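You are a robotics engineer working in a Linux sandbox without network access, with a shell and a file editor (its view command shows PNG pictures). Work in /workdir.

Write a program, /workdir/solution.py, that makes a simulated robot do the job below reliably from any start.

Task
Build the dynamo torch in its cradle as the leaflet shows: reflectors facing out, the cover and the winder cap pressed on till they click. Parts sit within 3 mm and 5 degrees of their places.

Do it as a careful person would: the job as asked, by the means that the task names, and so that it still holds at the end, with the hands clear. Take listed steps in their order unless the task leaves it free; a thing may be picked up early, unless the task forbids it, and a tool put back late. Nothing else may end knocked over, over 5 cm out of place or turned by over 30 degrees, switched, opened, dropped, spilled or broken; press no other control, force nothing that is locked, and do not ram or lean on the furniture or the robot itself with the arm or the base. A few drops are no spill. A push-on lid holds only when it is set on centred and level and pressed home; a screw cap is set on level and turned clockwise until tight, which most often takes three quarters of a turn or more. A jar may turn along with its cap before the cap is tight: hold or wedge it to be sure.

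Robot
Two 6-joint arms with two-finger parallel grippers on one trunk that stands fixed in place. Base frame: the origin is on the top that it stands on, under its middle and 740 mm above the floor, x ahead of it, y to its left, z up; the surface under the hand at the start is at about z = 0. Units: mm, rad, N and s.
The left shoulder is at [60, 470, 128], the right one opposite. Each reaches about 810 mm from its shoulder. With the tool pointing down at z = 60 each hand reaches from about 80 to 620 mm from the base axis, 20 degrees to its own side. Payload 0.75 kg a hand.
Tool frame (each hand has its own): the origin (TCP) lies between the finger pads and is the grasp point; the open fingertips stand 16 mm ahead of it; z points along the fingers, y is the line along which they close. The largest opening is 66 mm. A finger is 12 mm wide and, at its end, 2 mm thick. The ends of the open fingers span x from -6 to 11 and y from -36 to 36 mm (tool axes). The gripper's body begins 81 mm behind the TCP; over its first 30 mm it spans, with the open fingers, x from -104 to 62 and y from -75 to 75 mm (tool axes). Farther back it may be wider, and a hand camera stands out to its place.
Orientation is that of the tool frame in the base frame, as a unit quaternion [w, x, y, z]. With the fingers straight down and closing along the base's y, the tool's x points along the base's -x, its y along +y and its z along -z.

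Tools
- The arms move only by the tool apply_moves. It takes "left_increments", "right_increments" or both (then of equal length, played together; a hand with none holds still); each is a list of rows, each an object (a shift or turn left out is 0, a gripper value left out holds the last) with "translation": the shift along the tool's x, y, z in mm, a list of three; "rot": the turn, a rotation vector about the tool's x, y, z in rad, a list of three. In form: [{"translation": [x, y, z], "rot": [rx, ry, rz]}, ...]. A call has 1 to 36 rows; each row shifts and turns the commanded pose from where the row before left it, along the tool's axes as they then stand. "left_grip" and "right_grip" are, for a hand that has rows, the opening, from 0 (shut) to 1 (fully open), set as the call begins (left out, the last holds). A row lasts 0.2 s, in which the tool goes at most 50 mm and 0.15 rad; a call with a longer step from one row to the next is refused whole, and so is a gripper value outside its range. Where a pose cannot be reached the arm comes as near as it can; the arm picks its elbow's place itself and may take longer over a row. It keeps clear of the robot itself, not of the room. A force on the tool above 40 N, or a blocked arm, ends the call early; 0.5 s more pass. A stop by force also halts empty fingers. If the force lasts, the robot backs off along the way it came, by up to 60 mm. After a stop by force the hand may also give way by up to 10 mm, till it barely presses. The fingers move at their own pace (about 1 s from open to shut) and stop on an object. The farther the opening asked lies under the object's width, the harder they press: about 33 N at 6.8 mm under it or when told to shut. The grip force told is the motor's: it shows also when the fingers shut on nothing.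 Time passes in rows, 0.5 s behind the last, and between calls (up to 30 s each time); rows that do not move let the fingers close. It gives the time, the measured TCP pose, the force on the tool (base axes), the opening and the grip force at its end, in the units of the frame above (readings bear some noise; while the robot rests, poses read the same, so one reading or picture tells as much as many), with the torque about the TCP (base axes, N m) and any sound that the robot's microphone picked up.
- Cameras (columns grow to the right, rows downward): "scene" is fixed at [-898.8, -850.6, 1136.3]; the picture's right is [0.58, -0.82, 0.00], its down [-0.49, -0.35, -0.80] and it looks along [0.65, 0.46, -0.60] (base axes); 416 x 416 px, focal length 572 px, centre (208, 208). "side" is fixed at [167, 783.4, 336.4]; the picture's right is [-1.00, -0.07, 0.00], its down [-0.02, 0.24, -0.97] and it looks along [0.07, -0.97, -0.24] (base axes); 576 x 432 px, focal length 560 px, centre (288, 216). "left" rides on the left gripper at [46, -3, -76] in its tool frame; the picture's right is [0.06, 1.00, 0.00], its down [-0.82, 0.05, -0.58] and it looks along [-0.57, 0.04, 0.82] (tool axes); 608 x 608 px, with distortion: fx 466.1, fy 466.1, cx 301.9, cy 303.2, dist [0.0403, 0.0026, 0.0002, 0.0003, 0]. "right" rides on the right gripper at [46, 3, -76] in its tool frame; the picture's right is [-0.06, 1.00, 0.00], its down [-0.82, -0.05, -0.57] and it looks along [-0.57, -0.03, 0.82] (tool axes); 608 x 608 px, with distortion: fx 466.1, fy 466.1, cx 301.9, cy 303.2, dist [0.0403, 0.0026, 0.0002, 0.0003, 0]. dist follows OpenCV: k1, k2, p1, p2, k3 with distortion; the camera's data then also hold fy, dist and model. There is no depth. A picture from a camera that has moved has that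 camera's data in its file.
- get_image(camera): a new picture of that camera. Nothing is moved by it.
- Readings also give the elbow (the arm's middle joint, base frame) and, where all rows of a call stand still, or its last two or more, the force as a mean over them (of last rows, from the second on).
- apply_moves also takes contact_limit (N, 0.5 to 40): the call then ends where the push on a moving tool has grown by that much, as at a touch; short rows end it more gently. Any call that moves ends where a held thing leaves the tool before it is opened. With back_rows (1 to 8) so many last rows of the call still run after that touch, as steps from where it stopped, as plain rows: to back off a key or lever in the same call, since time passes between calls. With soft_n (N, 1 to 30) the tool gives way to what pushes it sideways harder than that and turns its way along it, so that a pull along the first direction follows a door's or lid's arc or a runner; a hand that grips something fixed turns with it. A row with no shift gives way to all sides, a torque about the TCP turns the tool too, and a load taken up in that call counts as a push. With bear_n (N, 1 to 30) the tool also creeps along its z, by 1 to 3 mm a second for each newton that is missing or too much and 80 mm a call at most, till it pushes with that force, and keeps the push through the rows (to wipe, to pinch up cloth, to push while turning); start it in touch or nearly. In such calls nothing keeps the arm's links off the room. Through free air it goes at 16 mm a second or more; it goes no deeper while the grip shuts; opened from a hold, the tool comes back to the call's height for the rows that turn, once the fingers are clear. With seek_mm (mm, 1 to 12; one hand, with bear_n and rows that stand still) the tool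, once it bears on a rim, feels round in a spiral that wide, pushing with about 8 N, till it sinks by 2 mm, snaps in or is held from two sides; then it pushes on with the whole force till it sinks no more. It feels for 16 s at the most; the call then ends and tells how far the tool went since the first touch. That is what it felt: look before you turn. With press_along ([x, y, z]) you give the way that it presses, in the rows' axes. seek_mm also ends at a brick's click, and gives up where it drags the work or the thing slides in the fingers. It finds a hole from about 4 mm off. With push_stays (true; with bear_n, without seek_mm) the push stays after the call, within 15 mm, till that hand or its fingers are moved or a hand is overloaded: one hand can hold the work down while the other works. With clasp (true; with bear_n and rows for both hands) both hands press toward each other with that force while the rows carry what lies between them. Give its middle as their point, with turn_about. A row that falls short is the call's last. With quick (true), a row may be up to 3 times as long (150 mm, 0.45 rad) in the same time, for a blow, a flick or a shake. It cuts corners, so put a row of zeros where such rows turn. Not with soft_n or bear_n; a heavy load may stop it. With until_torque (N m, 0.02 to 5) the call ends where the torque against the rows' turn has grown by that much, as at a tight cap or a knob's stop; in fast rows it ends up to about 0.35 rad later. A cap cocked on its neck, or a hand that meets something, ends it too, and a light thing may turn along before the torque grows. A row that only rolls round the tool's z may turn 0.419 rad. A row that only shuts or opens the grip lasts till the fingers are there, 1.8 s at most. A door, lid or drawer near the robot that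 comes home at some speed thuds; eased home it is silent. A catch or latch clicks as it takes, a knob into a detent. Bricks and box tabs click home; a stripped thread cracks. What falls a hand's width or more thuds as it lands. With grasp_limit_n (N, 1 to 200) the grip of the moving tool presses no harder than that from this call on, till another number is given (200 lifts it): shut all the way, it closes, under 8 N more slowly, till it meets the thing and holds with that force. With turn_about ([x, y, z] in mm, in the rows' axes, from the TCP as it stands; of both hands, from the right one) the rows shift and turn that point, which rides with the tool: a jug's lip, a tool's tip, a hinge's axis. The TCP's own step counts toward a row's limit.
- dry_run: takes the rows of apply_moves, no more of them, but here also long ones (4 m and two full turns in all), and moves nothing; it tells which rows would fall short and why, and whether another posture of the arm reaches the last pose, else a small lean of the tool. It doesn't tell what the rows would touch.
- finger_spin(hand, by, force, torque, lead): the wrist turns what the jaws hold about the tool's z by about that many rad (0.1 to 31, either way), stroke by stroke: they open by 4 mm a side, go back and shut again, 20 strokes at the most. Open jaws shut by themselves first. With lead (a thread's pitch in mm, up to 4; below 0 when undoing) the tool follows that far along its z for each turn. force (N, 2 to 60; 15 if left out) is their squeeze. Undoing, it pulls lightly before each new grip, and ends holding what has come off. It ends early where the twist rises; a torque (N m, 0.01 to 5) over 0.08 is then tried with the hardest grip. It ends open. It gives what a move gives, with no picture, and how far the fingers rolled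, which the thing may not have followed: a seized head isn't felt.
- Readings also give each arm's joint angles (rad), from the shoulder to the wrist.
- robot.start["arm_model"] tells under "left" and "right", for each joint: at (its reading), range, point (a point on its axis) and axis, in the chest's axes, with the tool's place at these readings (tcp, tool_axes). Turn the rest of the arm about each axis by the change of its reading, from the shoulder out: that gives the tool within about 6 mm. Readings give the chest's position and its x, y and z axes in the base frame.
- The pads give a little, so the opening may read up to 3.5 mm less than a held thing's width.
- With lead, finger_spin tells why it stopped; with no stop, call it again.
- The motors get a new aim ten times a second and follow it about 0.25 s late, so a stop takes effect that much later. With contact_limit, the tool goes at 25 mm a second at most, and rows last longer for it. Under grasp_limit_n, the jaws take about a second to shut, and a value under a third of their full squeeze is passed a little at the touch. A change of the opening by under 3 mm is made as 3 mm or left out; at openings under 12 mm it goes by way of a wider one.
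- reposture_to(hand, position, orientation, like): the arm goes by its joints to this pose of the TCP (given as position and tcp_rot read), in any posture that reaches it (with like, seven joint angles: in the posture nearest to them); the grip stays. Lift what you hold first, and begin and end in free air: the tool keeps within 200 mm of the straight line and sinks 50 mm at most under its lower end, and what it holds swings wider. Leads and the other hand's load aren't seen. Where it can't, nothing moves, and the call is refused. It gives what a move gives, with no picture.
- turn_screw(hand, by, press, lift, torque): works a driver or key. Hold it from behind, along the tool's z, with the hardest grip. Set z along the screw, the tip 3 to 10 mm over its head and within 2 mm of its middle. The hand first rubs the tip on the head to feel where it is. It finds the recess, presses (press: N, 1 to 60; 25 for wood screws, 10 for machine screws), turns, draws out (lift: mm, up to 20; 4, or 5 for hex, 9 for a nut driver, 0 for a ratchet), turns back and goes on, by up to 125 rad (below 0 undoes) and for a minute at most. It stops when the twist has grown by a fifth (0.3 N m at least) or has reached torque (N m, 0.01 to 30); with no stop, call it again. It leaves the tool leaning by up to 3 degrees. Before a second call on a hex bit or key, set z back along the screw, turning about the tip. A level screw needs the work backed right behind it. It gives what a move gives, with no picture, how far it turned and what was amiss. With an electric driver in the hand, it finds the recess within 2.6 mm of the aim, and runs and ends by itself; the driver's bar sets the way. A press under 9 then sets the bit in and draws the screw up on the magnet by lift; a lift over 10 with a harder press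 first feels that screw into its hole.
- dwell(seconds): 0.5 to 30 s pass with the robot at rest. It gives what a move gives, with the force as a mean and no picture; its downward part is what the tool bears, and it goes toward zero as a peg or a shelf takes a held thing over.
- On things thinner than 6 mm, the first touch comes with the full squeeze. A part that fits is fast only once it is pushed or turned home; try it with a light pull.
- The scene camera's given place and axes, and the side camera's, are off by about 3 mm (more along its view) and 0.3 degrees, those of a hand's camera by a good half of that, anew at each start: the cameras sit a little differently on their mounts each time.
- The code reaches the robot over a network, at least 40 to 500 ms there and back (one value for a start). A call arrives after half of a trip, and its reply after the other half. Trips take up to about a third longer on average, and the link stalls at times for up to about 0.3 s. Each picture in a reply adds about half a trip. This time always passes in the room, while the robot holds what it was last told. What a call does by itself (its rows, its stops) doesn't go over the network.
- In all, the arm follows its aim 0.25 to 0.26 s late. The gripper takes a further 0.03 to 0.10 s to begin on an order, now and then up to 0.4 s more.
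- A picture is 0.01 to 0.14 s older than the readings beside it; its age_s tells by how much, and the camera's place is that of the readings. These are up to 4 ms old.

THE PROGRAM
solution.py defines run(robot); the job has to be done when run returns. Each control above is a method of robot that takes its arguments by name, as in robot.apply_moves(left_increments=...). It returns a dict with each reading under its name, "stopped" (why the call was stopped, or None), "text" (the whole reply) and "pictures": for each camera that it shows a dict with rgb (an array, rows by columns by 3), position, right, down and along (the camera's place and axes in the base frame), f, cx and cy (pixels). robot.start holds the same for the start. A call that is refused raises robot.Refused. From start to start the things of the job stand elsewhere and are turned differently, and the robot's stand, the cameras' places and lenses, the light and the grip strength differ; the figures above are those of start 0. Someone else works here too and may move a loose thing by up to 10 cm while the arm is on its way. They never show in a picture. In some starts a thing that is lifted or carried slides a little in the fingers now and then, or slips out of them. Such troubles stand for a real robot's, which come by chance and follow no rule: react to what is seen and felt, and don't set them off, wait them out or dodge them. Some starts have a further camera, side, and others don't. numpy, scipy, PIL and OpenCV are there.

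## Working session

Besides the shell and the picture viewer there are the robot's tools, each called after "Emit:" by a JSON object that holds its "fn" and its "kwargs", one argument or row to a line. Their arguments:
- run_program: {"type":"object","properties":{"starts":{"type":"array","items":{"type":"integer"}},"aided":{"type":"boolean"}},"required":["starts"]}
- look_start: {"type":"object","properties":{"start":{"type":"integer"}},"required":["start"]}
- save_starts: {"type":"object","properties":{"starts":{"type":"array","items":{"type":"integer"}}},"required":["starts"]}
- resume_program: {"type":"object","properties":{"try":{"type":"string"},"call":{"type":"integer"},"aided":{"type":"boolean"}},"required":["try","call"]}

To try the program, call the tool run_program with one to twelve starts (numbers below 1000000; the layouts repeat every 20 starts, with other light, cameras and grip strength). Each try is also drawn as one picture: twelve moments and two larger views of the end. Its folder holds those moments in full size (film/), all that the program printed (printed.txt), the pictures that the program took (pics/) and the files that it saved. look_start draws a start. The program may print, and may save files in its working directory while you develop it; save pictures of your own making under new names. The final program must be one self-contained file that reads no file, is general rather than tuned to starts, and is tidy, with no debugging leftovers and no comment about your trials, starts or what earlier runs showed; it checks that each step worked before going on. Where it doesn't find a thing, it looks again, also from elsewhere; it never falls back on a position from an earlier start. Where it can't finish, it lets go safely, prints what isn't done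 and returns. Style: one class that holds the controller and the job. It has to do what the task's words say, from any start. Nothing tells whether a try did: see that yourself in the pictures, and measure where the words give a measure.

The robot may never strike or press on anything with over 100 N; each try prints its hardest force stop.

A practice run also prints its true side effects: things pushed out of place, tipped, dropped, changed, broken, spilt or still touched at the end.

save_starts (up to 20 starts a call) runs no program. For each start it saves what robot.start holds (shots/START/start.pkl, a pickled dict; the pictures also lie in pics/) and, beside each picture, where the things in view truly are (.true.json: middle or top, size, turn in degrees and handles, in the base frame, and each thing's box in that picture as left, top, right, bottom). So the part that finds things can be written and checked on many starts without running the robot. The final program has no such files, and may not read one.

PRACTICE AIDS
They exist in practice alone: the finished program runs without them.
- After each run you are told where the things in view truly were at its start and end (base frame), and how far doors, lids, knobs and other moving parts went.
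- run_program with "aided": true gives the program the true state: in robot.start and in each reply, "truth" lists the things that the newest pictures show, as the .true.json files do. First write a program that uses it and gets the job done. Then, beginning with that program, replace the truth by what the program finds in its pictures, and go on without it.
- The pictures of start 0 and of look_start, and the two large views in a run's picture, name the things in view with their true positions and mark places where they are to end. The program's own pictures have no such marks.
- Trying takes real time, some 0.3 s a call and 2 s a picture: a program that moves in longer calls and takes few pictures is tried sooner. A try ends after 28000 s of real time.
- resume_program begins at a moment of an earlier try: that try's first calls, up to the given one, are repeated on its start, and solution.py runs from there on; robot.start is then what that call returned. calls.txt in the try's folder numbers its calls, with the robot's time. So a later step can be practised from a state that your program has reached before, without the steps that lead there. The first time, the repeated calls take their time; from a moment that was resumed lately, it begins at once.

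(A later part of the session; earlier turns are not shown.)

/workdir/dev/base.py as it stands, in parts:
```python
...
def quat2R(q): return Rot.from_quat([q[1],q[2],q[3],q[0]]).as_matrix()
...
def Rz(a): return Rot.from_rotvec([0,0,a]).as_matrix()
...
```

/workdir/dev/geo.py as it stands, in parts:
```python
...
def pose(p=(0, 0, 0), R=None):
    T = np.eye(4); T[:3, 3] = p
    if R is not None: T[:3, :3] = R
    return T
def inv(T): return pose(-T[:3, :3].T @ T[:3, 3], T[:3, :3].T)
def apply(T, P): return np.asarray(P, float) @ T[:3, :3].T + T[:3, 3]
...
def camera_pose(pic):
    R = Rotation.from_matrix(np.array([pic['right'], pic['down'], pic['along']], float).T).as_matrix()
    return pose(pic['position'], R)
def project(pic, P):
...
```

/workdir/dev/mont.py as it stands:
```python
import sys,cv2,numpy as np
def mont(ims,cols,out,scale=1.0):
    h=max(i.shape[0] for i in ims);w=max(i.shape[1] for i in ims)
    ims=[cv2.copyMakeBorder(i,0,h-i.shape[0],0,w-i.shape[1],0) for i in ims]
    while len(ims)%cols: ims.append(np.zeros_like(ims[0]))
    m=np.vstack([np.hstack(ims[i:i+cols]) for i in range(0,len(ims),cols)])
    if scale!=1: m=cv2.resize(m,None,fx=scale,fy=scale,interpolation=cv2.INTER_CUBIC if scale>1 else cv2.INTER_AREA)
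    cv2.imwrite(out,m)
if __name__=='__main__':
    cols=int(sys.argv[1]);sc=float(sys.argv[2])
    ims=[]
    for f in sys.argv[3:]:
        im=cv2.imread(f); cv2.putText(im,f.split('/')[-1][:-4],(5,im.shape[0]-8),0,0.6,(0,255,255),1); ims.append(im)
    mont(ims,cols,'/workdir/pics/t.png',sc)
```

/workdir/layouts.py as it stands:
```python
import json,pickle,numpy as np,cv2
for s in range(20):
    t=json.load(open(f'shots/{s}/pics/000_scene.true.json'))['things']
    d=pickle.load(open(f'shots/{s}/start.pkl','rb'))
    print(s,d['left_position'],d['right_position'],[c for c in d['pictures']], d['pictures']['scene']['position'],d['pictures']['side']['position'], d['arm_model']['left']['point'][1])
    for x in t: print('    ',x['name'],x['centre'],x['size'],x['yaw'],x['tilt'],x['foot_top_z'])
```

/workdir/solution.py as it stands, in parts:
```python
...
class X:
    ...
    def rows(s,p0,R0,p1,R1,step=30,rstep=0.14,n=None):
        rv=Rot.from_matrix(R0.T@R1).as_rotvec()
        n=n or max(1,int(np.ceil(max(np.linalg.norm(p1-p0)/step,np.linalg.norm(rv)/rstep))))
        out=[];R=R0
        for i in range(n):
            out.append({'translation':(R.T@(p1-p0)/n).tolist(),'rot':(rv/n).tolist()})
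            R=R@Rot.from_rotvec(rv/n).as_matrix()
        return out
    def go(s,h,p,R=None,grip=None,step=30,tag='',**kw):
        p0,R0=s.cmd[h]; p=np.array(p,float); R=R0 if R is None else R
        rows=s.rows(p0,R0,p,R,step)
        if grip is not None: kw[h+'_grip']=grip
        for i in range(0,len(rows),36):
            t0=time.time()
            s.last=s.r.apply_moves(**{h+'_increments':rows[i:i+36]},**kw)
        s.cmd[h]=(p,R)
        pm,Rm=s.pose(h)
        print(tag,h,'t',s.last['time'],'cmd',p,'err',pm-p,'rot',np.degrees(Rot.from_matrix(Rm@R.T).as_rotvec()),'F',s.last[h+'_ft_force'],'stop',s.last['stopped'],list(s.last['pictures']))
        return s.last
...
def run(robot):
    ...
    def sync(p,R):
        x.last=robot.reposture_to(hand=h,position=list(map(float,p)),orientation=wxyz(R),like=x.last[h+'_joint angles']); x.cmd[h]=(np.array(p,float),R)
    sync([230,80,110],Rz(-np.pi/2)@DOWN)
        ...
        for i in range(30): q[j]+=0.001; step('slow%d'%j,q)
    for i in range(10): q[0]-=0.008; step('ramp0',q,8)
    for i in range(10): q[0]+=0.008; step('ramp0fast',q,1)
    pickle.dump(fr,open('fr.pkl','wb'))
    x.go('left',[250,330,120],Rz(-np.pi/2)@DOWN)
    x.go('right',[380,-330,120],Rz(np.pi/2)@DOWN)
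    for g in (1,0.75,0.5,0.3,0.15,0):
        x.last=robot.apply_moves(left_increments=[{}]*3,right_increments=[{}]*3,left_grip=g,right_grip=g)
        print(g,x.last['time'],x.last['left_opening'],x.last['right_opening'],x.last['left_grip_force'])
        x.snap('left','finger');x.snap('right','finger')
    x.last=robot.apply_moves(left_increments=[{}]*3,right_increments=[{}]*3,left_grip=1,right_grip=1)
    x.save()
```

```bash
cd /workdir; python3 dev/mont.py 3 1.0 shots/0/pics/000_side.png shots/3/pics/000_side.png shots/7/pics/000_side.png shots/0/pics/000_scene.png shots/3/pics/000_scene.png shots/7/pics/000_scene.png; python3 layouts.py | awk '/^[0-9]/{printf "\n%s: ",$1} !/^[0-9]/{s=$0; sub(/^ +/,"",s); n=split(s,a,"["); name=substr(a[1],1,5); split(a[2],b,","); printf "%s(%d,%d) ", name,b[1],b[2]}'
```

```text
0: refle(156,-56) cell (148,153) dynam(217,82) small(369,-18) drive(343,-113) torch(60,-270) torch(279,-331) winde(158,12) leafl(533,-12) torch(256,-50) parts(421,-641) 
1: refle(82,170) cell (208,191) dynam(369,338) small(296,204) drive(215,-138) torch(119,-107) torch(225,-244) winde(143,-51) leafl(520,37) torch(233,38) 
2: refle(224,212) cell (320,118) dynam(212,269) small(50,81) drive(280,-115) torch(17,-314) torch(396,-210) winde(143,-61) leafl(469,90) torch(208,56) 
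3: refle(402,59) cell (255,375) dynam(237,320) small(402,122) drive(142,-65) torch(314,-163) torch(143,59) winde(174,215) torch(285,77) leafl(568,166) insul(615,593) 
4: refle(448,-88) cell (427,-10) dynam(119,85) small(215,115) drive(396,117) torch(214,-298) torch(518,-296) winde(467,-14) torch(353,-42) leafl(627,-9) 
5: refle(287,344) cell (351,244) dynam(470,77) small(192,92) drive(459,170) torch(492,-86) torch(495,-268) winde(392,-73) torch(360,63) leafl(636,160) 
6: refle(407,-14) cell (158,126) dynam(401,65) small(440,219) drive(187,-120) torch(51,-162) torch(293,-225) winde(109,-100) torch(295,29) leafl(560,-63) 
7: refle(347,214) cell (76,95) dynam(276,190) small(99,-4) drive(347,9) torch(366,-306) torch(29,-154) winde(272,-144) torch(216,0) leafl(494,25) insul(522,531) 
8: refle(147,-56) cell (342,193) dynam(117,230) small(361,128) drive(122,29) torch(371,53) torch(240,-228) winde(231,237) leafl(533,7) torch(256,89) 
9: refle(129,96) cell (229,365) dynam(352,310) small(434,325) drive(145,-159) torch(220,83) torch(462,-277) winde(365,-164) torch(348,13) leafl(533,38) 
10: refle(480,44) cell (198,119) dynam(493,-45) small(304,429) drive(151,-142) torch(438,-232) torch(338,-139) winde(218,63) torch(368,70) leafl(644,68) 
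11: refle(289,165) cell (186,214) dynam(237,-5) small(138,100) drive(201,-134) torch(165,-283) torch(394,-300) winde(219,-269) torch(316,-59) leafl(557,31) 
12: refle(256,235) cell (61,168) dynam(334,191) small(295,414) drive(163,-65) torch(68,-252) torch(330,-233) winde(201,-156) leafl(471,259) torch(214,100) parts(568,-400) 
13: refle(171,377) cell (126,98) dynam(-3,168) small(149,22) drive(341,15) torch(118,-89) torch(314,-212) winde(308,116) torch(251,-12) leafl(530,23) 
14: refle(205,141) cell (316,345) dynam(442,245) small(405,331) drive(446,29) torch(112,-7) torch(369,-226) winde(207,260) torch(348,128) leafl(587,259) 
15: refle(370,-183) cell (326,123) dynam(207,-6) small(130,-96) drive(330,-241) torch(276,-324) torch(152,-226) winde(421,-203) torch(274,-153) leafl(563,-183) insul(660,323) 
16: refle(422,30) cell (119,349) dynam(151,141) small(460,414) drive(260,293) torch(266,-106) torch(377,-144) winde(398,-20) torch(331,116) leafl(609,152) insul(519,699) 
17: refle(94,244) cell (56,114) dynam(146,335) small(299,300) drive(111,174) torch(90,-102) torch(317,-141) winde(66,48) parts(638,-362) insul(398,691) leafl(482,188) 
18: refle(414,77) cell (34,165) dynam(398,-43) small(309,207) drive(87,-1) torch(237,-130) torch(343,-195) winde(177,152) torch(294,31) leafl(569,79) parts(635,-478) 
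19: refle(238,233) cell (241,82) dynam(193,15) small(282,451) drive(284,-166) torch(418,46) torch(418,-172) winde(98,59) torch(320,88) leafl(571,161) 
```

View /workdir/pics/t.png

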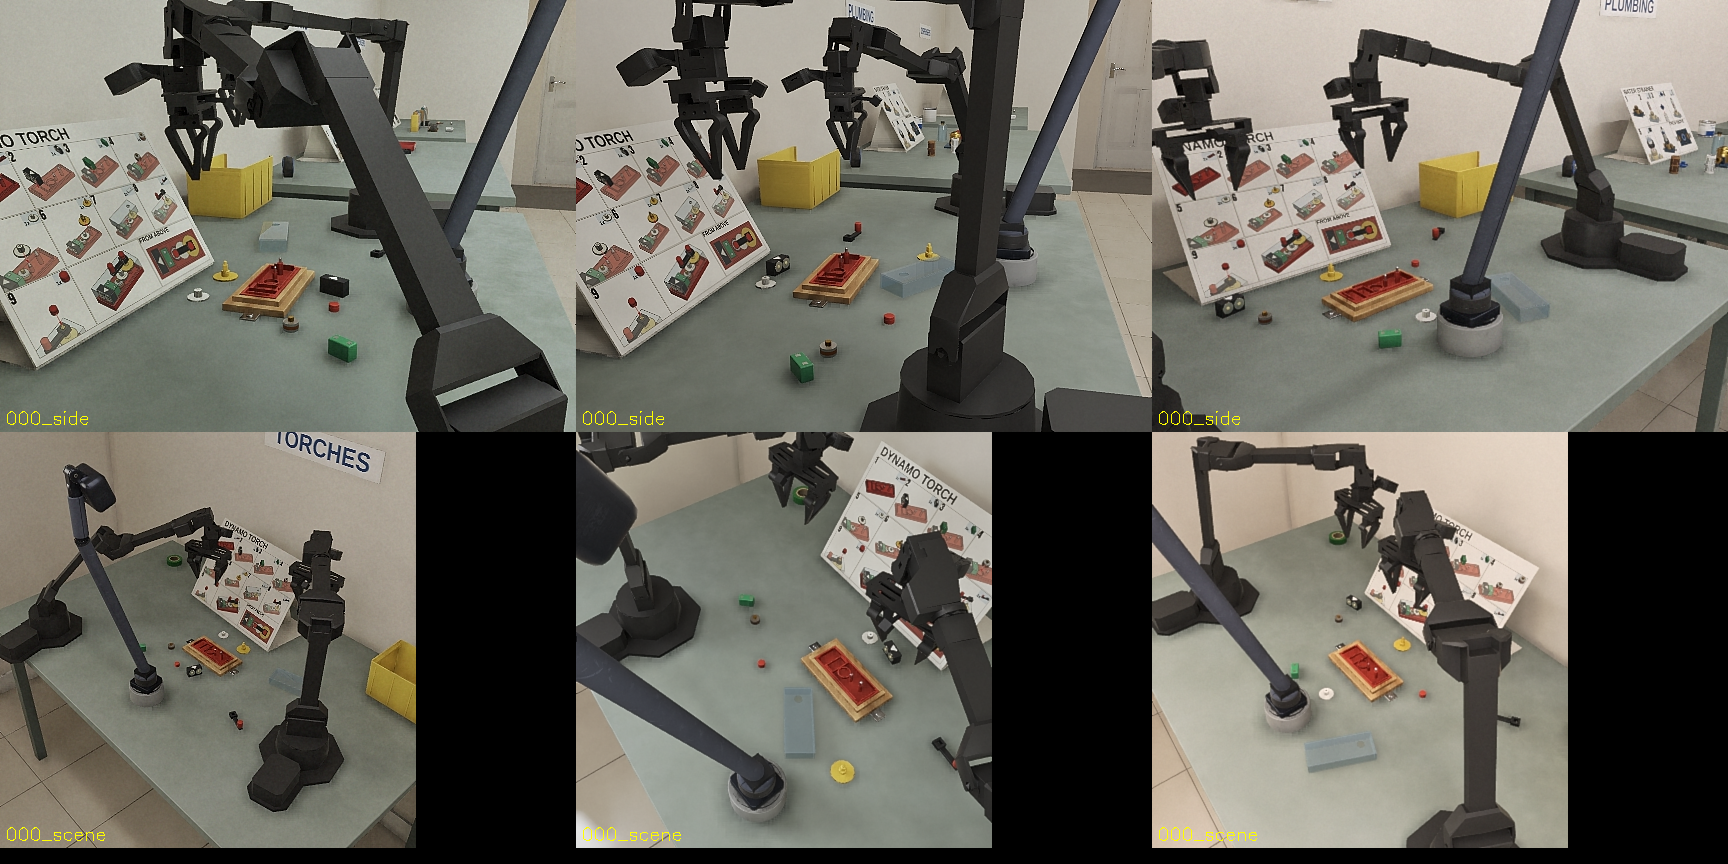

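```bash
cd /workdir; df -h /workdir | tail -1; cat > dev/v3.py <<'E'
import sys;sys.path.insert(0,'/workdir/dev')
import pickle,cv2,numpy as np,json
from mont import mont
from geo import *
from base import *
ims=[]
def G(o):
    P=[]
    for s in(-1,1):
        P+=[[(-6,s*(o/2+3),16),(11,s*(o/2+3),16),(20,s*(o/2+20),-20),(30,s*(o/2+42),-70),(30,s*75,-111),(-30,s*75,-111),(-15,s*(o/2+42),-70),(-6,s*(o/2+3),16)],
          [(-104,s*22,-81),(-104,s*22,-140),(-35,s*35,-160),(-35,s*35,-230),(35,s*35,-230),(35,s*35,-150)]]
    return [np.array(p,float) for p in P]
for s,c in ((3,'side'),(7,'side'),(0,'side'),(3,'scene'),(7,'scene'),(12,'scene')):
    st=pickle.load(open(f'/workdir/shots/{s}/start.pkl','rb'));pic=st['pictures'][c];W=inv(camera_pose(pic))
    im=(255*(pic['rgb'][:,:,::-1]/255.)**0.6).astype(np.uint8)
    def line(P,col): cv2.polylines(im,[project(pic,apply(W,P)).round().astype(np.int32)],False,col,1)
    for h in('left','right'):
        T=pose(st[h+'_position'],quat2R(st[h+'_tcp_rot']))
        for P in G(66): line(apply(T,P),(0,255,255))
    a=np.linspace(0,6.29,30)
    for x,z,r in((0,0,38),(0,40,38),(0,75,28),(0,90,15),(-100,300,15),(-200,510,15)): line(np.c_[x+r*np.cos(a),r*np.sin(a),0*a+z],(0,0,255))
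    for t in json.load(open(f'/workdir/shots/{s}/pics/000_scene.true.json'))['things']:
        if 'leaf' in t['name']:
            T=pose([*t['centre'][:2],0],Rz(np.radians(t['yaw'])))
            line(apply(T,[(-210,-96,0),(210,-96,0),(210,39,265),(-210,39,265),(-210,-96,0),(-210,96,0),(-210,39,265)]),(255,0,0))
    ims.append(im)
mont(ims,3,'/workdir/pics/t.png')
E
python3 dev/v3.py
```

```text
/dev/vda        252G  1.6G   80G   2% /
```

View /workdir/pics/t.png

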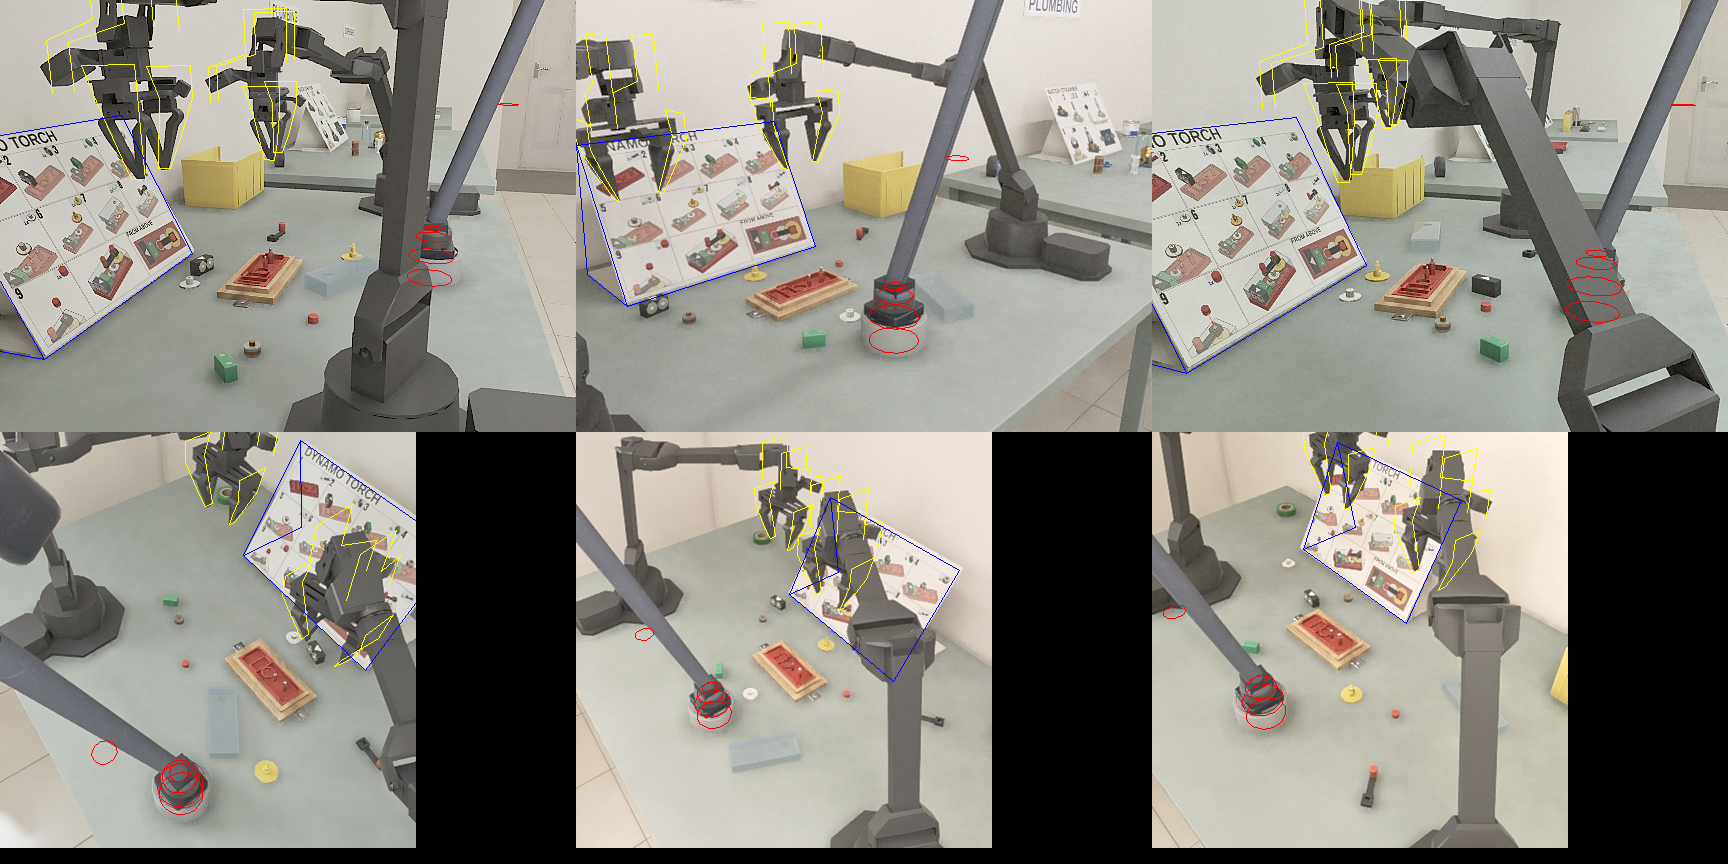

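```bash
mkdir -p /workdir/src; cd /workdir/src; cat > 1_geometry.py <<'E'
"""Builds the dynamo torch in its cradle, with two soft arms and their hand cameras."""
from types import SimpleNamespace

import cv2
import numpy as np
from scipy.ndimage import gaussian_filter1d
from scipy.optimize import least_squares
from scipy.spatial import cKDTree
from scipy.spatial.transform import Rotation

DEG = np.pi / 180
DOWN = np.diag([-1.0, 1.0, -1.0])


# ---------------------------------------------------------------- poses (4 x 4, mm and rad)

def rot(vector):
    return cv2.Rodrigues(np.asarray(vector, float).reshape(3, 1))[0]


def rotvec(R):
    return Rotation.from_matrix(R).as_rotvec()


def pose(place=(0, 0, 0), R=np.eye(3)):
    T = np.eye(4)
    T[:3, :3], T[:3, 3] = R, place
    return T


def upright(x, y, z, yaw=0.0):
    return pose((x, y, z), rot((0, 0, yaw)))


def yaw_of(T):
    return np.arctan2(T[1, 0], T[0, 0])


def tilt_of(T):
    return np.arccos(min(1.0, abs(T[2, 2])))


def inv(T):
    return pose(-T[:3, :3].T @ T[:3, 3], T[:3, :3].T)


def apply(T, points):
    return np.asarray(points, float) @ T[:3, :3].T + T[:3, 3]


def twist(six):
    return pose(six[:3], rot(six[3:]))


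def untwist(T):
    return np.r_[T[:3, 3], rotvec(T[:3, :3])]


def raised(T, height):
    return pose((0, 0, height)) @ T


def unit(v):
    return v / np.maximum(np.linalg.norm(v, axis=-1, keepdims=True), 1e-12)


def wrap(angle, period=2 * np.pi):
    return (angle + period / 2) % period - period / 2


# ---------------------------------------------------------------- arms

def skew(v):
    return np.array([[0, -v[2], v[1]], [v[2], 0, -v[0]], [-v[1], v[0], 0]])


def read_tool(reading, hand):
    w, x, y, z = reading[hand + '_tcp_rot']
    return pose(reading[hand + '_position'], Rotation.from_quat([x, y, z, w]).as_matrix())


def read_camera(picture):
    axes = np.array([picture['right'], picture['down'], picture['along']], float).T
    return pose(picture['position'], Rotation.from_matrix(axes).as_matrix())


def make_arm(start, hand):
    """The arm's chain of joints, and what is learnt about it while it works."""
    model = start['arm_model'][hand]
    real = [i for i, (low, high) in enumerate(model['range']) if high > low]
    chest = pose(start['chest position'], Rotation.from_matrix(np.array(start['chest axes']).T).as_matrix())
    points = apply(chest, np.array(model['point'])[real])
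    axes = unit(np.array(model['axis'])[real] @ chest[:3, :3].T)
    screws = np.zeros((6, 4, 4))
    for screw, point, axis in zip(screws, points, axes):
        screw[:3, :3], screw[:3, 3] = skew(axis), np.cross(point, axis)
    tool = chest @ pose(model['tcp'], Rotation.from_matrix(np.array(model['tool_axes']).T).as_matrix())
    given_mount = inv(read_tool(start, hand)) @ read_camera(start['pictures'][hand])
    return SimpleNamespace(
        hand=hand, real=real, zero=np.array(model['at'])[real], limits=np.array(model['range'])[real],
        points=points, axes=axes, screws=screws, tool=tool, given_mount=given_mount, mount=given_mount,
        finger_shift=np.zeros(3), offset=np.zeros(6), sag=JOINT_SAG.copy(), heading=np.zeros(6),
        read=None, aim=None, opening=0.0, load=None, sightings=[])


def forward(arm, q):
    """The tool's pose, and the joints' points and axes, for one posture or many."""
    q = np.asarray(q, float)
    T, points, axes = np.eye(4), [], []
    for j, screw in enumerate(arm.screws):
        angle = (q[..., j] - arm.zero[j])[..., None, None]
        T = T @ (np.eye(4) + np.sin(angle) * screw + (1 - np.cos(angle)) * (screw @ screw))
        points.append(T[..., :3, :3] @ arm.points[j] + T[..., :3, 3])
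        axes.append(T[..., :3, :3] @ arm.axes[j])
    return T @ arm.tool, np.stack(points, -2), np.stack(axes, -2)


def converge(arm, goal, q):
    """The posture near q that puts the tool at goal, or None."""
    q = np.array(q, float)
    for _ in range(25):
        T, points, axes = forward(arm, q)
        error = np.r_[goal[:3, 3] - T[:3, 3], rotvec(goal[:3, :3] @ T[:3, :3].T)]
        step = np.linalg.lstsq(np.c_[np.cross(axes, T[:3, 3] - points), axes].T, error, rcond=None)[0]
        q += step * min(1.0, 0.5 / max(np.abs(step).max(), 1e-9))
        if np.abs(step).max() < 1e-5:
            return q
    return None


def posture(arm, goal):
    """The elbow-up posture that puts the tool at goal, well inside the arm's reach and ranges, or None."""
    wrist = apply(goal @ inv(arm.tool), arm.points[4]) - arm.points[1]
    if np.linalg.norm(wrist) > WRIST_REACH:
        return None
    was = arm.points[4] - arm.points[1]
    waist = arm.zero[0] + arm.axes[0, 2] * (np.arctan2(wrist[1], wrist[0]) - np.arctan2(was[1], was[0]))
    q = np.array([wrap(waist), 0.2, 1.4, 0.0, 1.5, 0.0])
    q[5] = -wrap(yaw_of(inv(forward(arm, q)[0]) @ goal))
    q = converge(arm, goal, q)
    if q is None:
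        return None
    q[5] = wrap(q[5])
    inside = np.all((q > arm.limits[:, 0] + 0.08) & (q < arm.limits[:, 1] - 0.08))
    return q if inside and abs(q[3]) < 1.2 and q[4] > 0.3 else None


def hand_points(opening):
    """Points on the outside of the fingers, their rail, the cameras and the wrist (tool axes)."""
    points = []
    for side in (-1, 1):
        for z, thick, x0, x1 in ((16, 3, -6, 9), (6, 7, -6, 11), (-6, 13, -6, 13), (-20, 20, -8, 17),
                                 (-40, 29, -12, 22), (-65, 40, -16, 28)):
            points += [(x, side * (opening / 2 + t), z) for x in (x0, x1) for t in (0, thick)]
        for z in (-81, -112):
            points += [(x, side * y, z) for x in (-30, 0, 30) for y in (25, 50, 75)]
        points += [(62, side * 22, z) for z in (-70, -112)]
        points += [(x, side * 24, z) for x in (-104, -80, -55) for z in (-81, -135)]
        points += [(x, side * 38, z) for x in (-38, 0, 38) for z in (-145, -175, -205, -235)]
    return np.array(points, float)


def body_points(arm, q, opening):
    """Points that stand for the hand and the arm, for each of the postures q."""
    T, joints, _ = forward(arm, np.atleast_2d(q))
    hand = hand_points(opening) @ T[:, :3, :3].transpose(0, 2, 1) + T[:, None, :3, 3]
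    share = np.linspace(0, 1, 9)[None, :, None]
    links = [joints[:, a, None] * (1 - share) + joints[:, b, None] * share for a, b in ((1, 2), (2, 4))]
    return hand, np.concatenate(links, 1)


# ---------------------------------------------------------------- distances to what stands about

def box_distance(points, low, high):
    beyond = np.maximum(low - points, points - high)
    return np.linalg.norm(np.maximum(beyond, 0), axis=-1) + np.minimum(beyond.max(-1), 0)


def drum_distance(points, radius, top, x=0.0):
    beyond = np.stack([np.hypot(points[..., 0] - x, points[..., 1]) - radius, points[..., 2] - top], -1)
    return np.linalg.norm(np.maximum(beyond, 0), axis=-1) + np.minimum(beyond.max(-1), 0)


def trunk_distance(points):
    """The trunk: a stepped foot at the origin, and a tube that leans back from it."""
    foot = [drum_distance(points, radius, top) for radius, top in ((51, 48), (42, 78), (30, 108))]
    along, rest = unit(np.array([-0.31, 0.0, 1.0])), points - (0, 0, 100)
    tube = np.linalg.norm(rest - np.maximum(rest @ along, 0)[..., None] * along, axis=-1) - 20
    return np.min(foot + [tube], axis=0)


def leaflet_distance(points):
    """The leaflet on its stand, in its own axes: x along its foot, y back from it."""
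    face = points[..., 2] * np.cos(LEAFLET_SLOPE) - points[..., 1] * np.sin(LEAFLET_SLOPE)
    return np.maximum(face, box_distance(points, (-LEAFLET_HALF, 0, 0), (LEAFLET_HALF, 195, LEAFLET_TOP)))
E
cat > 0_const.py <<'E'
WRIST_REACH = 596.0                                           # shoulder to wrist, with the elbow still bent
JOINT_SAG = np.array([0, -13, -15, 0, 3, 0]) * 1e-3           # aim minus reading, from the arm's weight
JOINT_PLAY = np.array([4, 9, 8, 4, 5, 6]) * 1e-3              # the same from friction, either way
LEAFLET_HALF, LEAFLET_TOP, LEAFLET_SLOPE = 210.0, 265.0, 63 * DEG
E
cat > 5_motion.py <<'E'
class Trouble(Exception):
    """A step that did not work out."""


class TorchBuilder:
    """Holds the controller of both arms, what they know of the table, and the job."""

    def __init__(self, robot):
        self.robot = robot
        self.reply = robot.start
        self.arms = [make_arm(robot.start, hand) for hand in ('left', 'right')]
        self.leaflet = None
        self.things = {}
        self.take_readings(robot.start)

    # ------------------------------------------------------------ moving

    def take_readings(self, reply):
        self.reply = reply
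        for arm in self.arms:
            angles = np.array(reply[arm.hand + '_joint angles'])[arm.real]
            exact = converge(arm, read_tool(reply, arm.hand), angles)
            arm.read = angles if exact is None else exact
            arm.opening = reply[arm.hand + '_opening']
        return reply

    def joints(self, arm):
        return arm.read + arm.offset

    def tool(self, arm):
        """Where the tool truly is."""
        return forward(arm, self.joints(arm))[0]

    def other(self, arm):
        return self.arms[arm is self.arms[0]]

    def anchor(self, arm):
        """Rows are relative and their sum drifts: give the robot the present aim anew, as an absolute pose."""
        arm.sag = JOINT_SAG.copy()
        aim = arm.read + arm.sag
        T = forward(arm, aim)[0]
        x, y, z, w = Rotation.from_matrix(T[:3, :3]).as_quat().tolist()
        try:
            self.take_readings(self.robot.reposture_to(hand=arm.hand, position=T[:3, 3].tolist(), orientation=[w, x, y, z],
                                                       like=self.reply[arm.hand + '_joint angles']))
        except self.robot.Refused:
            pass
        arm.aim, arm.heading = aim, np.zeros(6)

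    def send(self, arm, rows, opening=None, **options):
        if opening is not None:
            options[arm.hand + '_grip'] = float(np.clip(opening / FULL_OPENING, 0, 1))
        return self.take_readings(self.robot.apply_moves(**{arm.hand + '_increments': rows}, **options))

    def follow(self, arm, path, opening=None, **options):
        """Plays postures, one a row, leading each joint by its sag and friction. Returns why it was stopped."""
        before, aims = self.joints(arm), []
        start, aim = before.copy(), arm.aim
        for q in path:
            moving = np.abs(q - before) > 0.0012
            arm.heading = np.where(moving, np.sign(q - before), arm.heading)
            before = np.where(moving, q, before)
            aim = np.where(before != start, q - arm.offset + arm.sag + arm.heading * JOINT_PLAY, aim)
            aims.append(aim)
        poses, rows = forward(arm, np.array([arm.aim] + aims))[0], []
        for a, b in zip(poses, poses[1:]):
            step = untwist(inv(a) @ b)
            n = int(max(np.linalg.norm(step[:3]) / 49, np.linalg.norm(step[3:]) / 0.148)) + 1
            rows += [{'translation': (rot(-step[3:] * i / n) @ step[:3] / n).tolist(), 'rot': (step[3:] / n).tolist()}
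                     for i in range(n)]
        for first in range(0, len(rows), 36):
            stopped = self.send(arm, rows[first:first + 36], opening, **options)['stopped']
            if stopped:
                arm.aim = arm.read + arm.sag
                return stopped
        arm.aim = aim
        lead = aim - arm.read - arm.heading * JOINT_PLAY
        arm.sag += np.where(before != start, 0.7, 0.0) * (lead - arm.sag)
        return None

    def paced(self, arm, corners, speed):
        """Postures, one a row, through these corners at speed mm a row, eased at both ends."""
        corners = np.array(corners)
        poses = forward(arm, corners)[0]
        cost = [max(np.linalg.norm(step[:3]) / speed, np.linalg.norm(step[3:]) / 0.13, 1e-6)
                for step in (untwist(inv(a) @ b) for a, b in zip(poses, poses[1:]))]
        at = np.r_[0, np.cumsum(cost)]
        n = int(np.ceil(at[-1] + min(1.0, at[-1])))
        pace = np.minimum(1, np.minimum(np.arange(n) + 1, n - np.arange(n)) / 2)
        times = at[-1] * np.cumsum(pace) / pace.sum()
        return np.stack([np.interp(times, at, column) for column in corners.T], 1)

    def line(self, arm, q, goal):
        """Postures along the straight way from posture q to the tool pose goal, or None."""
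        T = forward(arm, q)[0]
        step = untwist(inv(T) @ goal)
        n = int(max(np.linalg.norm(step[:3]) / 12, np.linalg.norm(step[3:]) / 0.1)) + 1
        path = [q]
        for i in range(n):
            path.append(converge(arm, T @ twist(step * (i + 1) / n), path[-1]))
            if path[-1] is None:
                return None
        return path

    def slide(self, arm, goal, speed=15.0, opening=None, **options):
        """Moves the tool straight to goal. Returns why it was stopped."""
        path = self.line(arm, self.joints(arm), goal)
        if path is None:
            raise Trouble('the %s arm cannot reach that far' % arm.hand)
        return self.follow(arm, self.paced(arm, path, speed), opening, **options)

    def settle(self, arm, goal, within, tries=6):
        """Corrects the tool's pose till the point between the fingertips is within so many mm of goal."""
        for _ in range(tries):
            error = untwist(inv(goal @ TIPS) @ self.tool(arm) @ TIPS)
            if max(np.hypot(*error[:2]), abs(error[2]) / 1.5, np.linalg.norm(error[3:]) * 35) < within:
                return True
            self.slide(arm, goal)
        return False

    def clearance(self, arm, postures, opening, ignore=()):
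        """For each posture, how far the arm and its load stay from everything known."""
        hand, links = body_points(arm, postures, opening)
        if arm.load is not None:
            T = forward(arm, np.atleast_2d(postures))[0] @ arm.load.pose
            hand = np.concatenate([hand, arm.load.part.corners @ T[:, :3, :3].transpose(0, 2, 1) + T[:, None, :3, 3]], 1)
        points = np.concatenate([hand, links], 1)
        girth = np.r_[np.zeros(hand.shape[1]), np.full(links.shape[1], 35.0)]
        other = self.other(arm)
        other_hand, other_links = body_points(other, self.joints(other), other.opening)
        gaps = [trunk_distance(points), cKDTree(other_hand[0]).query(points)[0] - 40,
                cKDTree(other_links[0]).query(points)[0] - 70]
        if self.leaflet is not None:
            gaps.append(leaflet_distance(apply(inv(self.leaflet), points)))
        for name, T in self.things.items():
            if name not in ignore:
                gaps.append(PARTS[name].distance(apply(inv(T), points)))
        return (np.min(gaps, axis=0) - girth).min(1)

    def route(self, arm, goal, opening):
        """The corners of a way to the posture goal that keeps clear, as low as it can be."""
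        here = self.joints(arm)
        ends = [forward(arm, q)[0] for q in (here, goal)]
        hub = arm.points[1] + (230, -np.sign(arm.points[1][1]) * 260, 0)
        best, best_gap = None, -np.inf
        for height in (0, 100, 140, 200, 290):
            up, down = (self.line(arm, q, raised(T, max(0, height - T[2, 3]))) for q, T in zip((here, goal), ends))
            if up is None or down is None:
                continue
            middle = posture(arm, pose((*hub[:2], max(height, 100)), DOWN))
            for between in ([], [np.r_[middle[:5], up[-1][5]], np.r_[middle[:5], down[-1][5]]]):
                turns = [up[-1]] + between + [down[-1]]
                across = [q for a, b in zip(turns, turns[1:]) for q in np.linspace(a, b, int(np.abs(b - a).max() / 0.06) + 2)]
                way = np.array(up + across + down[::-1])
                gaps = self.clearance(arm, way, opening)
                tips = forward(arm, way)[0] @ TIPS
                gone = np.minimum(*(np.abs(way - q).max(1) for q in (here, goal)))
                wanted = np.minimum(30, min(gaps[0], gaps[-1]) - 2 + 60 * gone)
                gap = min((gaps - wanted).min(), tips[:, 2, 3].min() - min(40, tips[0, 2, 3] - 3, tips[-1, 2, 3] - 3))
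                if gap >= 0:
                    return way
                if gap > best_gap:
                    best, best_gap = way, gap
        if best_gap < -12:
            raise Trouble('the %s arm has no clear way' % arm.hand)
        return best

    def travel(self, arm, goal, opening=None):
        """Takes the tool through free air to the pose goal."""
        q = posture(arm, goal)
        if q is None:
            raise Trouble('the %s arm cannot reach that far' % arm.hand)
        self.anchor(arm)
        way = self.route(arm, q, max(arm.opening, opening or 0))
        return self.follow(arm, self.paced(arm, way, 45 if arm.load is None else 30), opening)

    def park(self, arm):
        side = np.sign(arm.points[1][1])
        self.travel(arm, pose(arm.points[1] * (1, 1, 0) + (230, -side * 30, 230), rot((0, 0, 0)) @ DOWN))

    def viewpoint(self, arm, point, distance, yaw, lean=0.0, row=-0.22):
        """The tool pose from which the camera sees point, row focal lengths below the picture's middle."""
        R = rot((0, 0, yaw)) @ rot((0, lean, 0)) @ DOWN
        ray = arm.mount[:3, :3] @ unit(np.array([0, row, 1.0]))
        return pose(point - R @ (arm.mount[:3, 3] + distance * ray), R)
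E
cat >> 0_const.py <<'E'
FULL_OPENING = 66.0
TIPS = np.array([[1, 0, 0, 2.0], [0, 1, 0, 0], [0, 0, 1, 16.0], [0, 0, 0, 1]])
E
cat > rec.py <<'E'

import pickle, time, traceback
np.set_printoptions(precision=2, suppress=True, linewidth=190)
class Rec:
    def __init__(s, robot):
        s.r = robot; s.start = robot.start; s.Refused = robot.Refused; s.calls = []; s.n = 0; s.truth = {}
        s.note(robot.start)
    def note(s, r):
        for t in r.get('truth', None) or []:
            s.truth[t['name']] = t
    def __getattr__(s, name):
        f = getattr(s.r, name)
        def call(**kw):
            s.n += 1
            try: r = f(**kw)
            except s.Refused as e:
                s.calls.append((name, kw, str(e))); print('   REFUSED', name, e); raise
            s.note(r)
            k = dict(r); k['pictures'] = {c: {a: (cv2.imencode('.png', b)[1] if a == 'rgb' else b) for a, b in p.items()} for c, p in r.get('pictures', {}).items()}
            s.calls.append((name, kw, k))
            if r.get('stopped'): print('   STOPPED', s.n, name, r['stopped'])
            return r
        return call
    def save(s, extra=None): pickle.dump(dict(start=s.start, calls=s.calls, extra=extra), open('rec.pkl', 'wb'))
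E
cat > x1.py <<'E'
PARTS = {}
def run(robot):
    rec = Rec(robot); b = TorchBuilder(rec); log = []; moves = []
    follow = b.follow
    def f(arm, path, *a, **k):
        q0 = arm.read.copy(); r = follow(arm, path, *a, **k)
        moves.append((arm.hand, len(path), q0, path[-1] - arm.offset, arm.read.copy(), arm.aim.copy(), arm.heading.copy(), arm.sag.copy())); return r
    b.follow = f
    tr = rec.truth
    t = tr[[n for n in tr if 'leaflet' in n][0]]
    b.leaflet = upright(*t['centre'][:2], 0, t['yaw'] * DEG) @ pose((0, -96, 0))
    def snap(arm, tag):
        rec.get_image(camera=arm.hand); log.append((tag, arm.hand, len(rec.calls) - 1, arm.read.copy(), arm.opening))
    def look(arm, tag, p, d, yaws, lean=0, row=-0.22, margin=30):
        for yaw in yaws:
            T = b.viewpoint(arm, np.array(p, float), d, yaw, lean, row); q = posture(arm, T)
            if q is not None and b.clearance(arm, q, 66)[0] > margin:
                try: b.travel(arm, T)
                except Trouble as e: print(tag, e); continue
                snap(arm, tag); return T
        print('no view', tag, arm.hand, p)
    try:
        for arm in b.arms[::-1]: b.park(arm)
        for arm, s in zip(b.arms, (1, -1)):
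            for x, y in ((90, 290), (100, 120), (260, 100), (260, 270), (260, 430), (430, 400), (430, 250), (430, 80)):
                look(arm, 'survey', (x, s * y, 0), 330, np.array([0, -1, 1, -2, 2, -3, 3]) * 0.5 * s, 0.15, margin=50)
            for name, t in list(tr.items()):
                if any(k in name for k in ('leaflet', 'bin', 'tape')): continue
                p = np.array(t['centre'], float)
                if 'shell' not in name and (p[1] > 0) != (s > 0): continue
                big = max(t['size']) > 100
                for k in range(5):
                    T = look(arm, name, p, (180, 150, 170, 150, 200)[k] if big else (135, 125, 135, 125, 150)[k], k * 2 * np.pi / 5 + np.array([0, .3, -.3, .6, -.6]), (0, -.3, .2, -.45, 0)[k], row=-0.25, margin=25)
                    if T is not None and k == 0:
                        for dz in (-6, -12):
                            n = rec.n; ok = b.settle(arm, raised(T, dz), 0.5, 8); print('settle', ok, rec.n - n)
            b.park(arm)
    except Exception: traceback.print_exc()
    print('time', b.reply['time'], rec.n); rec.save(dict(log=log, moves=moves, truth=tr))
E
cat > ../build.py <<'E'
import sys,glob,os
os.chdir('/workdir/src')
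g=open('1_geometry.py').read();c=open('0_const.py').read()
g=g.replace("DOWN = np.diag([-1.0, 1.0, -1.0])\n","DOWN = np.diag([-1.0, 1.0, -1.0])\n"+c)
out=g
for f in sorted(glob.glob('[2-9]_*.py')):
    s=open(f).read(); out+=('\n' if s.startswith('    ') else '\n\n')+s
for f in sys.argv[1:]: out+='\n\n'+open(f+'.py').read()
open('/workdir/solution.py','w').write(out)
E
cd ..; python3 build.py rec x1; python3 -c "
import solution as s,pickle,numpy as np,types,time
st=pickle.load(open('shots/1/start.pkl','rb'))
b=s.TorchBuilder(types.SimpleNamespace(start=st))
for a in b.arms:
    print(a.read,s.posture(a,b.tool(a)))
    t=time.time()
    for y in range(-3,4): print(s.posture(a,s.pose((300,0,50),s.rot((0,0,y))@s.DOWN)))
    print(time.time()-t)
    t=time.time();w=b.route(a,s.posture(a,s.pose((100,np.sign(a.points[1][1])*150,50),s.DOWN)),66);print(len(w),len(b.paced(a,w,45)),time.time()-t)
import json;print([t['name'] for t in json.load(open('shots/1/pics/000_scene.true.json'))['things']])
"
```

```text
[ 0.86  0.05  1.3  -0.    1.81  0.86] [ 0.86  0.05  1.3  -0.    1.81  0.86]
[ 1.1   0.69  1.13 -0.    1.33 -1.9 ]
[ 1.1   0.69  1.12 -0.    1.33 -0.9 ]
[1.1  0.69 1.12 0.   1.33 0.1 ]
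[1.1  0.69 1.13 0.   1.33 1.1 ]
[1.1  0.69 1.13 0.   1.33 2.1 ]
None
[ 1.1   0.69  1.13 -0.    1.33 -2.19]
0.007361173629760742
20 9 0.006916999816894531
[0.94 0.45 0.97 0.   1.74 0.93] [0.94 0.45 0.97 0.   1.74 0.93]
[ 1.1   0.69  1.13 -0.    1.33 -2.18]
None
[1.1  0.69 1.13 0.   1.33 2.1 ]
[1.1  0.69 1.13 0.   1.33 1.1 ]
[1.1  0.69 1.13 0.   1.33 0.1 ]
[ 1.1   0.69  1.13 -0.    1.33 -0.9 ]
[ 1.1   0.69  1.13 -0.    1.33 -1.9 ]
0.00861668586730957
25 8 0.007419586181640625
['reflector block', 'cell pack', 'dynamo', 'small gear', 'drive gear', 'torch winder', 'torch cover', 'winder cap', 'leaflet', 'torch shell']
```

Emit:
{"fn": "run_program", "kwargs": {
  "starts": [2,7,14,18],
  "aided": true
}}

```text
start 2: the program ran to its end; ended at 417 s after 311 calls; force stops 0; side effects: none; picture: runs/006_start2/film.png
truly, at the start (base frame, mm): reflector block middle [224.0, 212.0, 13.0], turned -57.0 degrees; cell pack middle [320.0, 118.0, 11.0], turned -96.0 degrees; dynamo middle [212.0, 269.0, 9.0], turned 170.0 degrees; small gear middle [50.0, 81.0, 7.0], turned -25.0 degrees; drive gear middle [280.0, -115.0, 15.0], turned -143.0 degrees; torch winder middle [17.0, -314.0, 13.0], turned -49.0 degrees; torch cover middle [396.0, -210.0, 13.0], turned -151.0 degrees; winder cap middle [143.0, -61.0, 6.0], turned -8.0 degrees; leaflet middle [469.0, 90.0, 133.0], turned -96.0 degrees; torch shell middle [208.0, 56.0, 29.0], turned -93.0 degrees
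truly, at the end (base frame, mm): reflector block middle [224.0, 212.0, 13.0], turned -57.0 degrees; cell pack middle [320.0, 118.0, 11.0], turned -96.0 degrees; dynamo middle [212.0, 269.0, 9.0], turned 170.0 degrees; small gear middle [50.0, 81.0, 7.0], turned -25.0 degrees; drive gear middle [280.0, -115.0, 15.0], turned -143.0 degrees; torch winder middle [17.0, -314.0, 13.0], turned -49.0 degrees; torch cover middle [396.0, -210.0, 13.0], turned -151.0 degrees; winder cap middle [143.0, -61.0, 6.0], turned -8.0 degrees; parts bin middle [469.0, -499.0, 63.0], turned -3.0 degrees; insulating tape middle [526.0, 580.0, 10.0], turned -93.0 degrees; leaflet middle [469.0, 90.0, 133.0], turned -96.0 degrees; torch shell middle [208.0, 56.0, 29.0], turned -93.0 degrees
no view survey left (430, 250, 0)
no view survey left (430, 80, 0)
settle False 8
settle False 8
settle True 6
settle False 8
no view cell pack left [320. 118.  11.]
settle True 7
settle False 8
no view small gear left [50. 81.  7.]
no view small gear left [50. 81.  7.]
no view small gear left [50. 81.  7.]
no view small gear left [50. 81.  7.]
settle True 5
settle False 8
no view survey right (430, -80, 0)
settle False 8
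settle True 4
no view drive gear right [ 280. -115.   15.]
settle False 8
settle False 8
settle True 5
settle False 8
no view torch cover right [ 396. -210.   13.]
settle False 8
settle False 8
settle False 8
settle False 8
no view torch shell right [208.  56.  29.]
time 416.8 311

start 7: the program ran to its end; ended at 463 s after 290 calls; force stops 0; side effects: none; picture: runs/006_start7/film.png
truly, at the start (base frame, mm): reflector block middle [347.0, 214.0, 13.0], turned 8.0 degrees; cell pack middle [76.0, 95.0, 11.0], turned -35.0 degrees; dynamo middle [276.0, 190.0, 9.0], turned 148.0 degrees; small gear middle [99.0, -4.0, 7.0], turned 42.0 degrees; drive gear middle [347.0, 9.0, 15.0], turned 109.0 degrees; torch winder middle [366.0, -306.0, 13.0], turned -59.0 degrees; torch cover middle [29.0, -154.0, 13.0], turned -26.0 degrees; winder cap middle [272.0, -144.0, 6.0], turned -79.0 degrees; torch shell middle [216.0, 0.0, 29.0], turned -92.0 degrees; leaflet middle [494.0, 25.0, 133.0], turned -92.0 degrees; insulating tape middle [522.0, 531.0, 10.0], turned -92.0 degrees
truly, at the end (base frame, mm): reflector block middle [347.0, 214.0, 13.0], turned 8.0 degrees; cell pack middle [76.0, 95.0, 11.0], turned -35.0 degrees; dynamo middle [276.0, 190.0, 9.0], turned 148.0 degrees; small gear middle [99.0, -4.0, 7.0], turned 42.0 degrees; drive gear middle [347.0, 9.0, 15.0], turned 109.0 degrees; torch winder middle [366.0, -306.0, 13.0], turned -59.0 degrees; torch cover middle [29.0, -154.0, 13.0], turned -26.0 degrees; winder cap middle [272.0, -144.0, 6.0], turned -79.0 degrees; parts bin middle [489.0, -549.0, 63.0], turned -2.0 degrees; insulating tape middle [522.0, 531.0, 10.0], turned -92.0 degrees
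no view survey left (430, 80, 0)
settle True 2
settle False 8
no view reflector block left [347. 214.  13.]
settle False 8
settle False 8
no view cell pack left [76. 95. 11.]
settle False 8
settle False 8
no view drive gear left [347.   9.  15.]
no view drive gear left [347.   9.  15.]
settle False 8
settle False 8
no view survey right (430, -80, 0)
no view small gear right [99. -4.  7.]
no view small gear right [99. -4.  7.]
no view small gear right [99. -4.  7.]
no view small gear right [99. -4.  7.]
settle False 8
settle True 5
settle False 8
settle True 1
settle True 1
settle False 8
settle False 8
settle False 8
time 463.1 290

start 14: the program ran to its end; ended at 467 s after 255 calls; force stops 0; side effects: none; picture: runs/006_start14/film.png
truly, at the start (base frame, mm): reflector block middle [205.0, 141.0, 13.0], turned 132.0 degrees; cell pack middle [316.0, 345.0, 11.0], turned -40.0 degrees; dynamo middle [442.0, 245.0, 9.0], turned 83.0 degrees; small gear middle [405.0, 331.0, 7.0], turned 114.0 degrees; drive gear middle [446.0, 29.0, 15.0], turned -48.0 degrees; torch winder middle [112.0, -7.0, 13.0], turned -115.0 degrees; torch cover middle [369.0, -226.0, 13.0], turned -121.0 degrees; winder cap middle [207.0, 260.0, 6.0], turned 64.0 degrees; torch shell middle [348.0, 128.0, 29.0], turned -83.0 degrees; leaflet middle [587.0, 259.0, 133.0], turned -81.0 degrees
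truly, at the end (base frame, mm): reflector block middle [205.0, 141.0, 13.0], turned 132.0 degrees; cell pack middle [316.0, 345.0, 11.0], turned -40.0 degrees; dynamo middle [442.0, 245.0, 9.0], turned 83.0 degrees; small gear middle [405.0, 331.0, 7.0], turned 114.0 degrees; drive gear middle [446.0, 29.0, 15.0], turned -48.0 degrees; torch winder middle [112.0, -7.0, 13.0], turned -115.0 degrees; torch cover middle [369.0, -226.0, 13.0], turned -121.0 degrees; winder cap middle [207.0, 260.0, 6.0], turned 64.0 degrees; leaflet middle [587.0, 259.0, 133.0], turned -81.0 degrees; torch shell middle [348.0, 128.0, 29.0], turned -83.0 degrees
no view survey left (430, 80, 0)
settle True 1
settle True 1
settle True 1
settle True 1
settle False 8
settle False 8
no view dynamo left [442. 245.   9.]
settle True 4
settle False 8
no view small gear left [405. 331.   7.]
no view drive gear left [446.  29.  15.]
no view drive gear left [446.  29.  15.]
no view drive gear left [446.  29.  15.]
settle False 8
settle False 8
settle False 8
settle False 8
no view survey right (430, -80, 0)
settle True 2
settle True 4
no view torch winder right [112.  -7.  13.]
settle True 3
settle False 8
no view torch shell right [348. 128.  29.]
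no view torch shell right [348. 128.  29.]
no view torch shell right [348. 128.  29.]
no view torch shell right [348. 128.  29.]
no view torch shell right [348. 128.  29.]
time 466.6 255

start 18: the program ran to its end; ended at 371 s after 310 calls; force stops 0; side effects: none; picture: runs/006_start18/film.png
truly, at the start (base frame, mm): reflector block middle [414.0, 77.0, 13.0], turned -18.0 degrees; cell pack middle [34.0, 165.0, 11.0], turned 135.0 degrees; dynamo middle [398.0, -43.0, 9.0], turned 95.0 degrees; small gear middle [309.0, 207.0, 7.0], turned -60.0 degrees; drive gear middle [87.0, -1.0, 15.0], turned 20.0 degrees; torch winder middle [237.0, -130.0, 13.0], turned 17.0 degrees; torch cover middle [343.0, -195.0, 13.0], turned -92.0 degrees; winder cap middle [177.0, 152.0, 6.0], turned -52.0 degrees; torch shell middle [294.0, 31.0, 29.0], turned -84.0 degrees; leaflet middle [569.0, 79.0, 133.0], turned -82.0 degrees; parts bin middle [635.0, -478.0, 63.0], turned 6.0 degrees
truly, at the end (base frame, mm): reflector block middle [414.0, 77.0, 13.0], turned -18.0 degrees; cell pack middle [34.0, 165.0, 11.0], turned 135.0 degrees; dynamo middle [398.0, -43.0, 9.0], turned 95.0 degrees; small gear middle [309.0, 207.0, 7.0], turned -60.0 degrees; drive gear middle [87.0, -1.0, 15.0], turned 20.0 degrees; torch winder middle [237.0, -130.0, 13.0], turned 17.0 degrees; torch cover middle [343.0, -195.0, 13.0], turned -92.0 degrees; winder cap middle [177.0, 152.0, 6.0], turned -52.0 degrees; insulating tape middle [530.0, 597.0, 10.0], turned -84.0 degrees; parts bin middle [635.0, -478.0, 63.0], turned 6.0 degrees
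no view survey left (430, 80, 0)
settle False 8
settle False 8
no view reflector block left [414.  77.  13.]
settle False 8
settle False 8
settle False 8
settle True 1
settle False 8
settle True 1
settle False 8
settle False 8
no view survey right (430, -80, 0)
settle False 8
settle False 8
no view dynamo right [398. -43.   9.]
no view drive gear right [87. -1. 15.]
no view drive gear right [87. -1. 15.]
no view drive gear right [87. -1. 15.]
no view drive gear right [87. -1. 15.]
settle False 8
settle False 8
settle True 4
settle False 8
settle False 8
settle False 8
no view torch shell right [294.  31.  29.]
no view torch shell right [294.  31.  29.]
time 371.0 310
```

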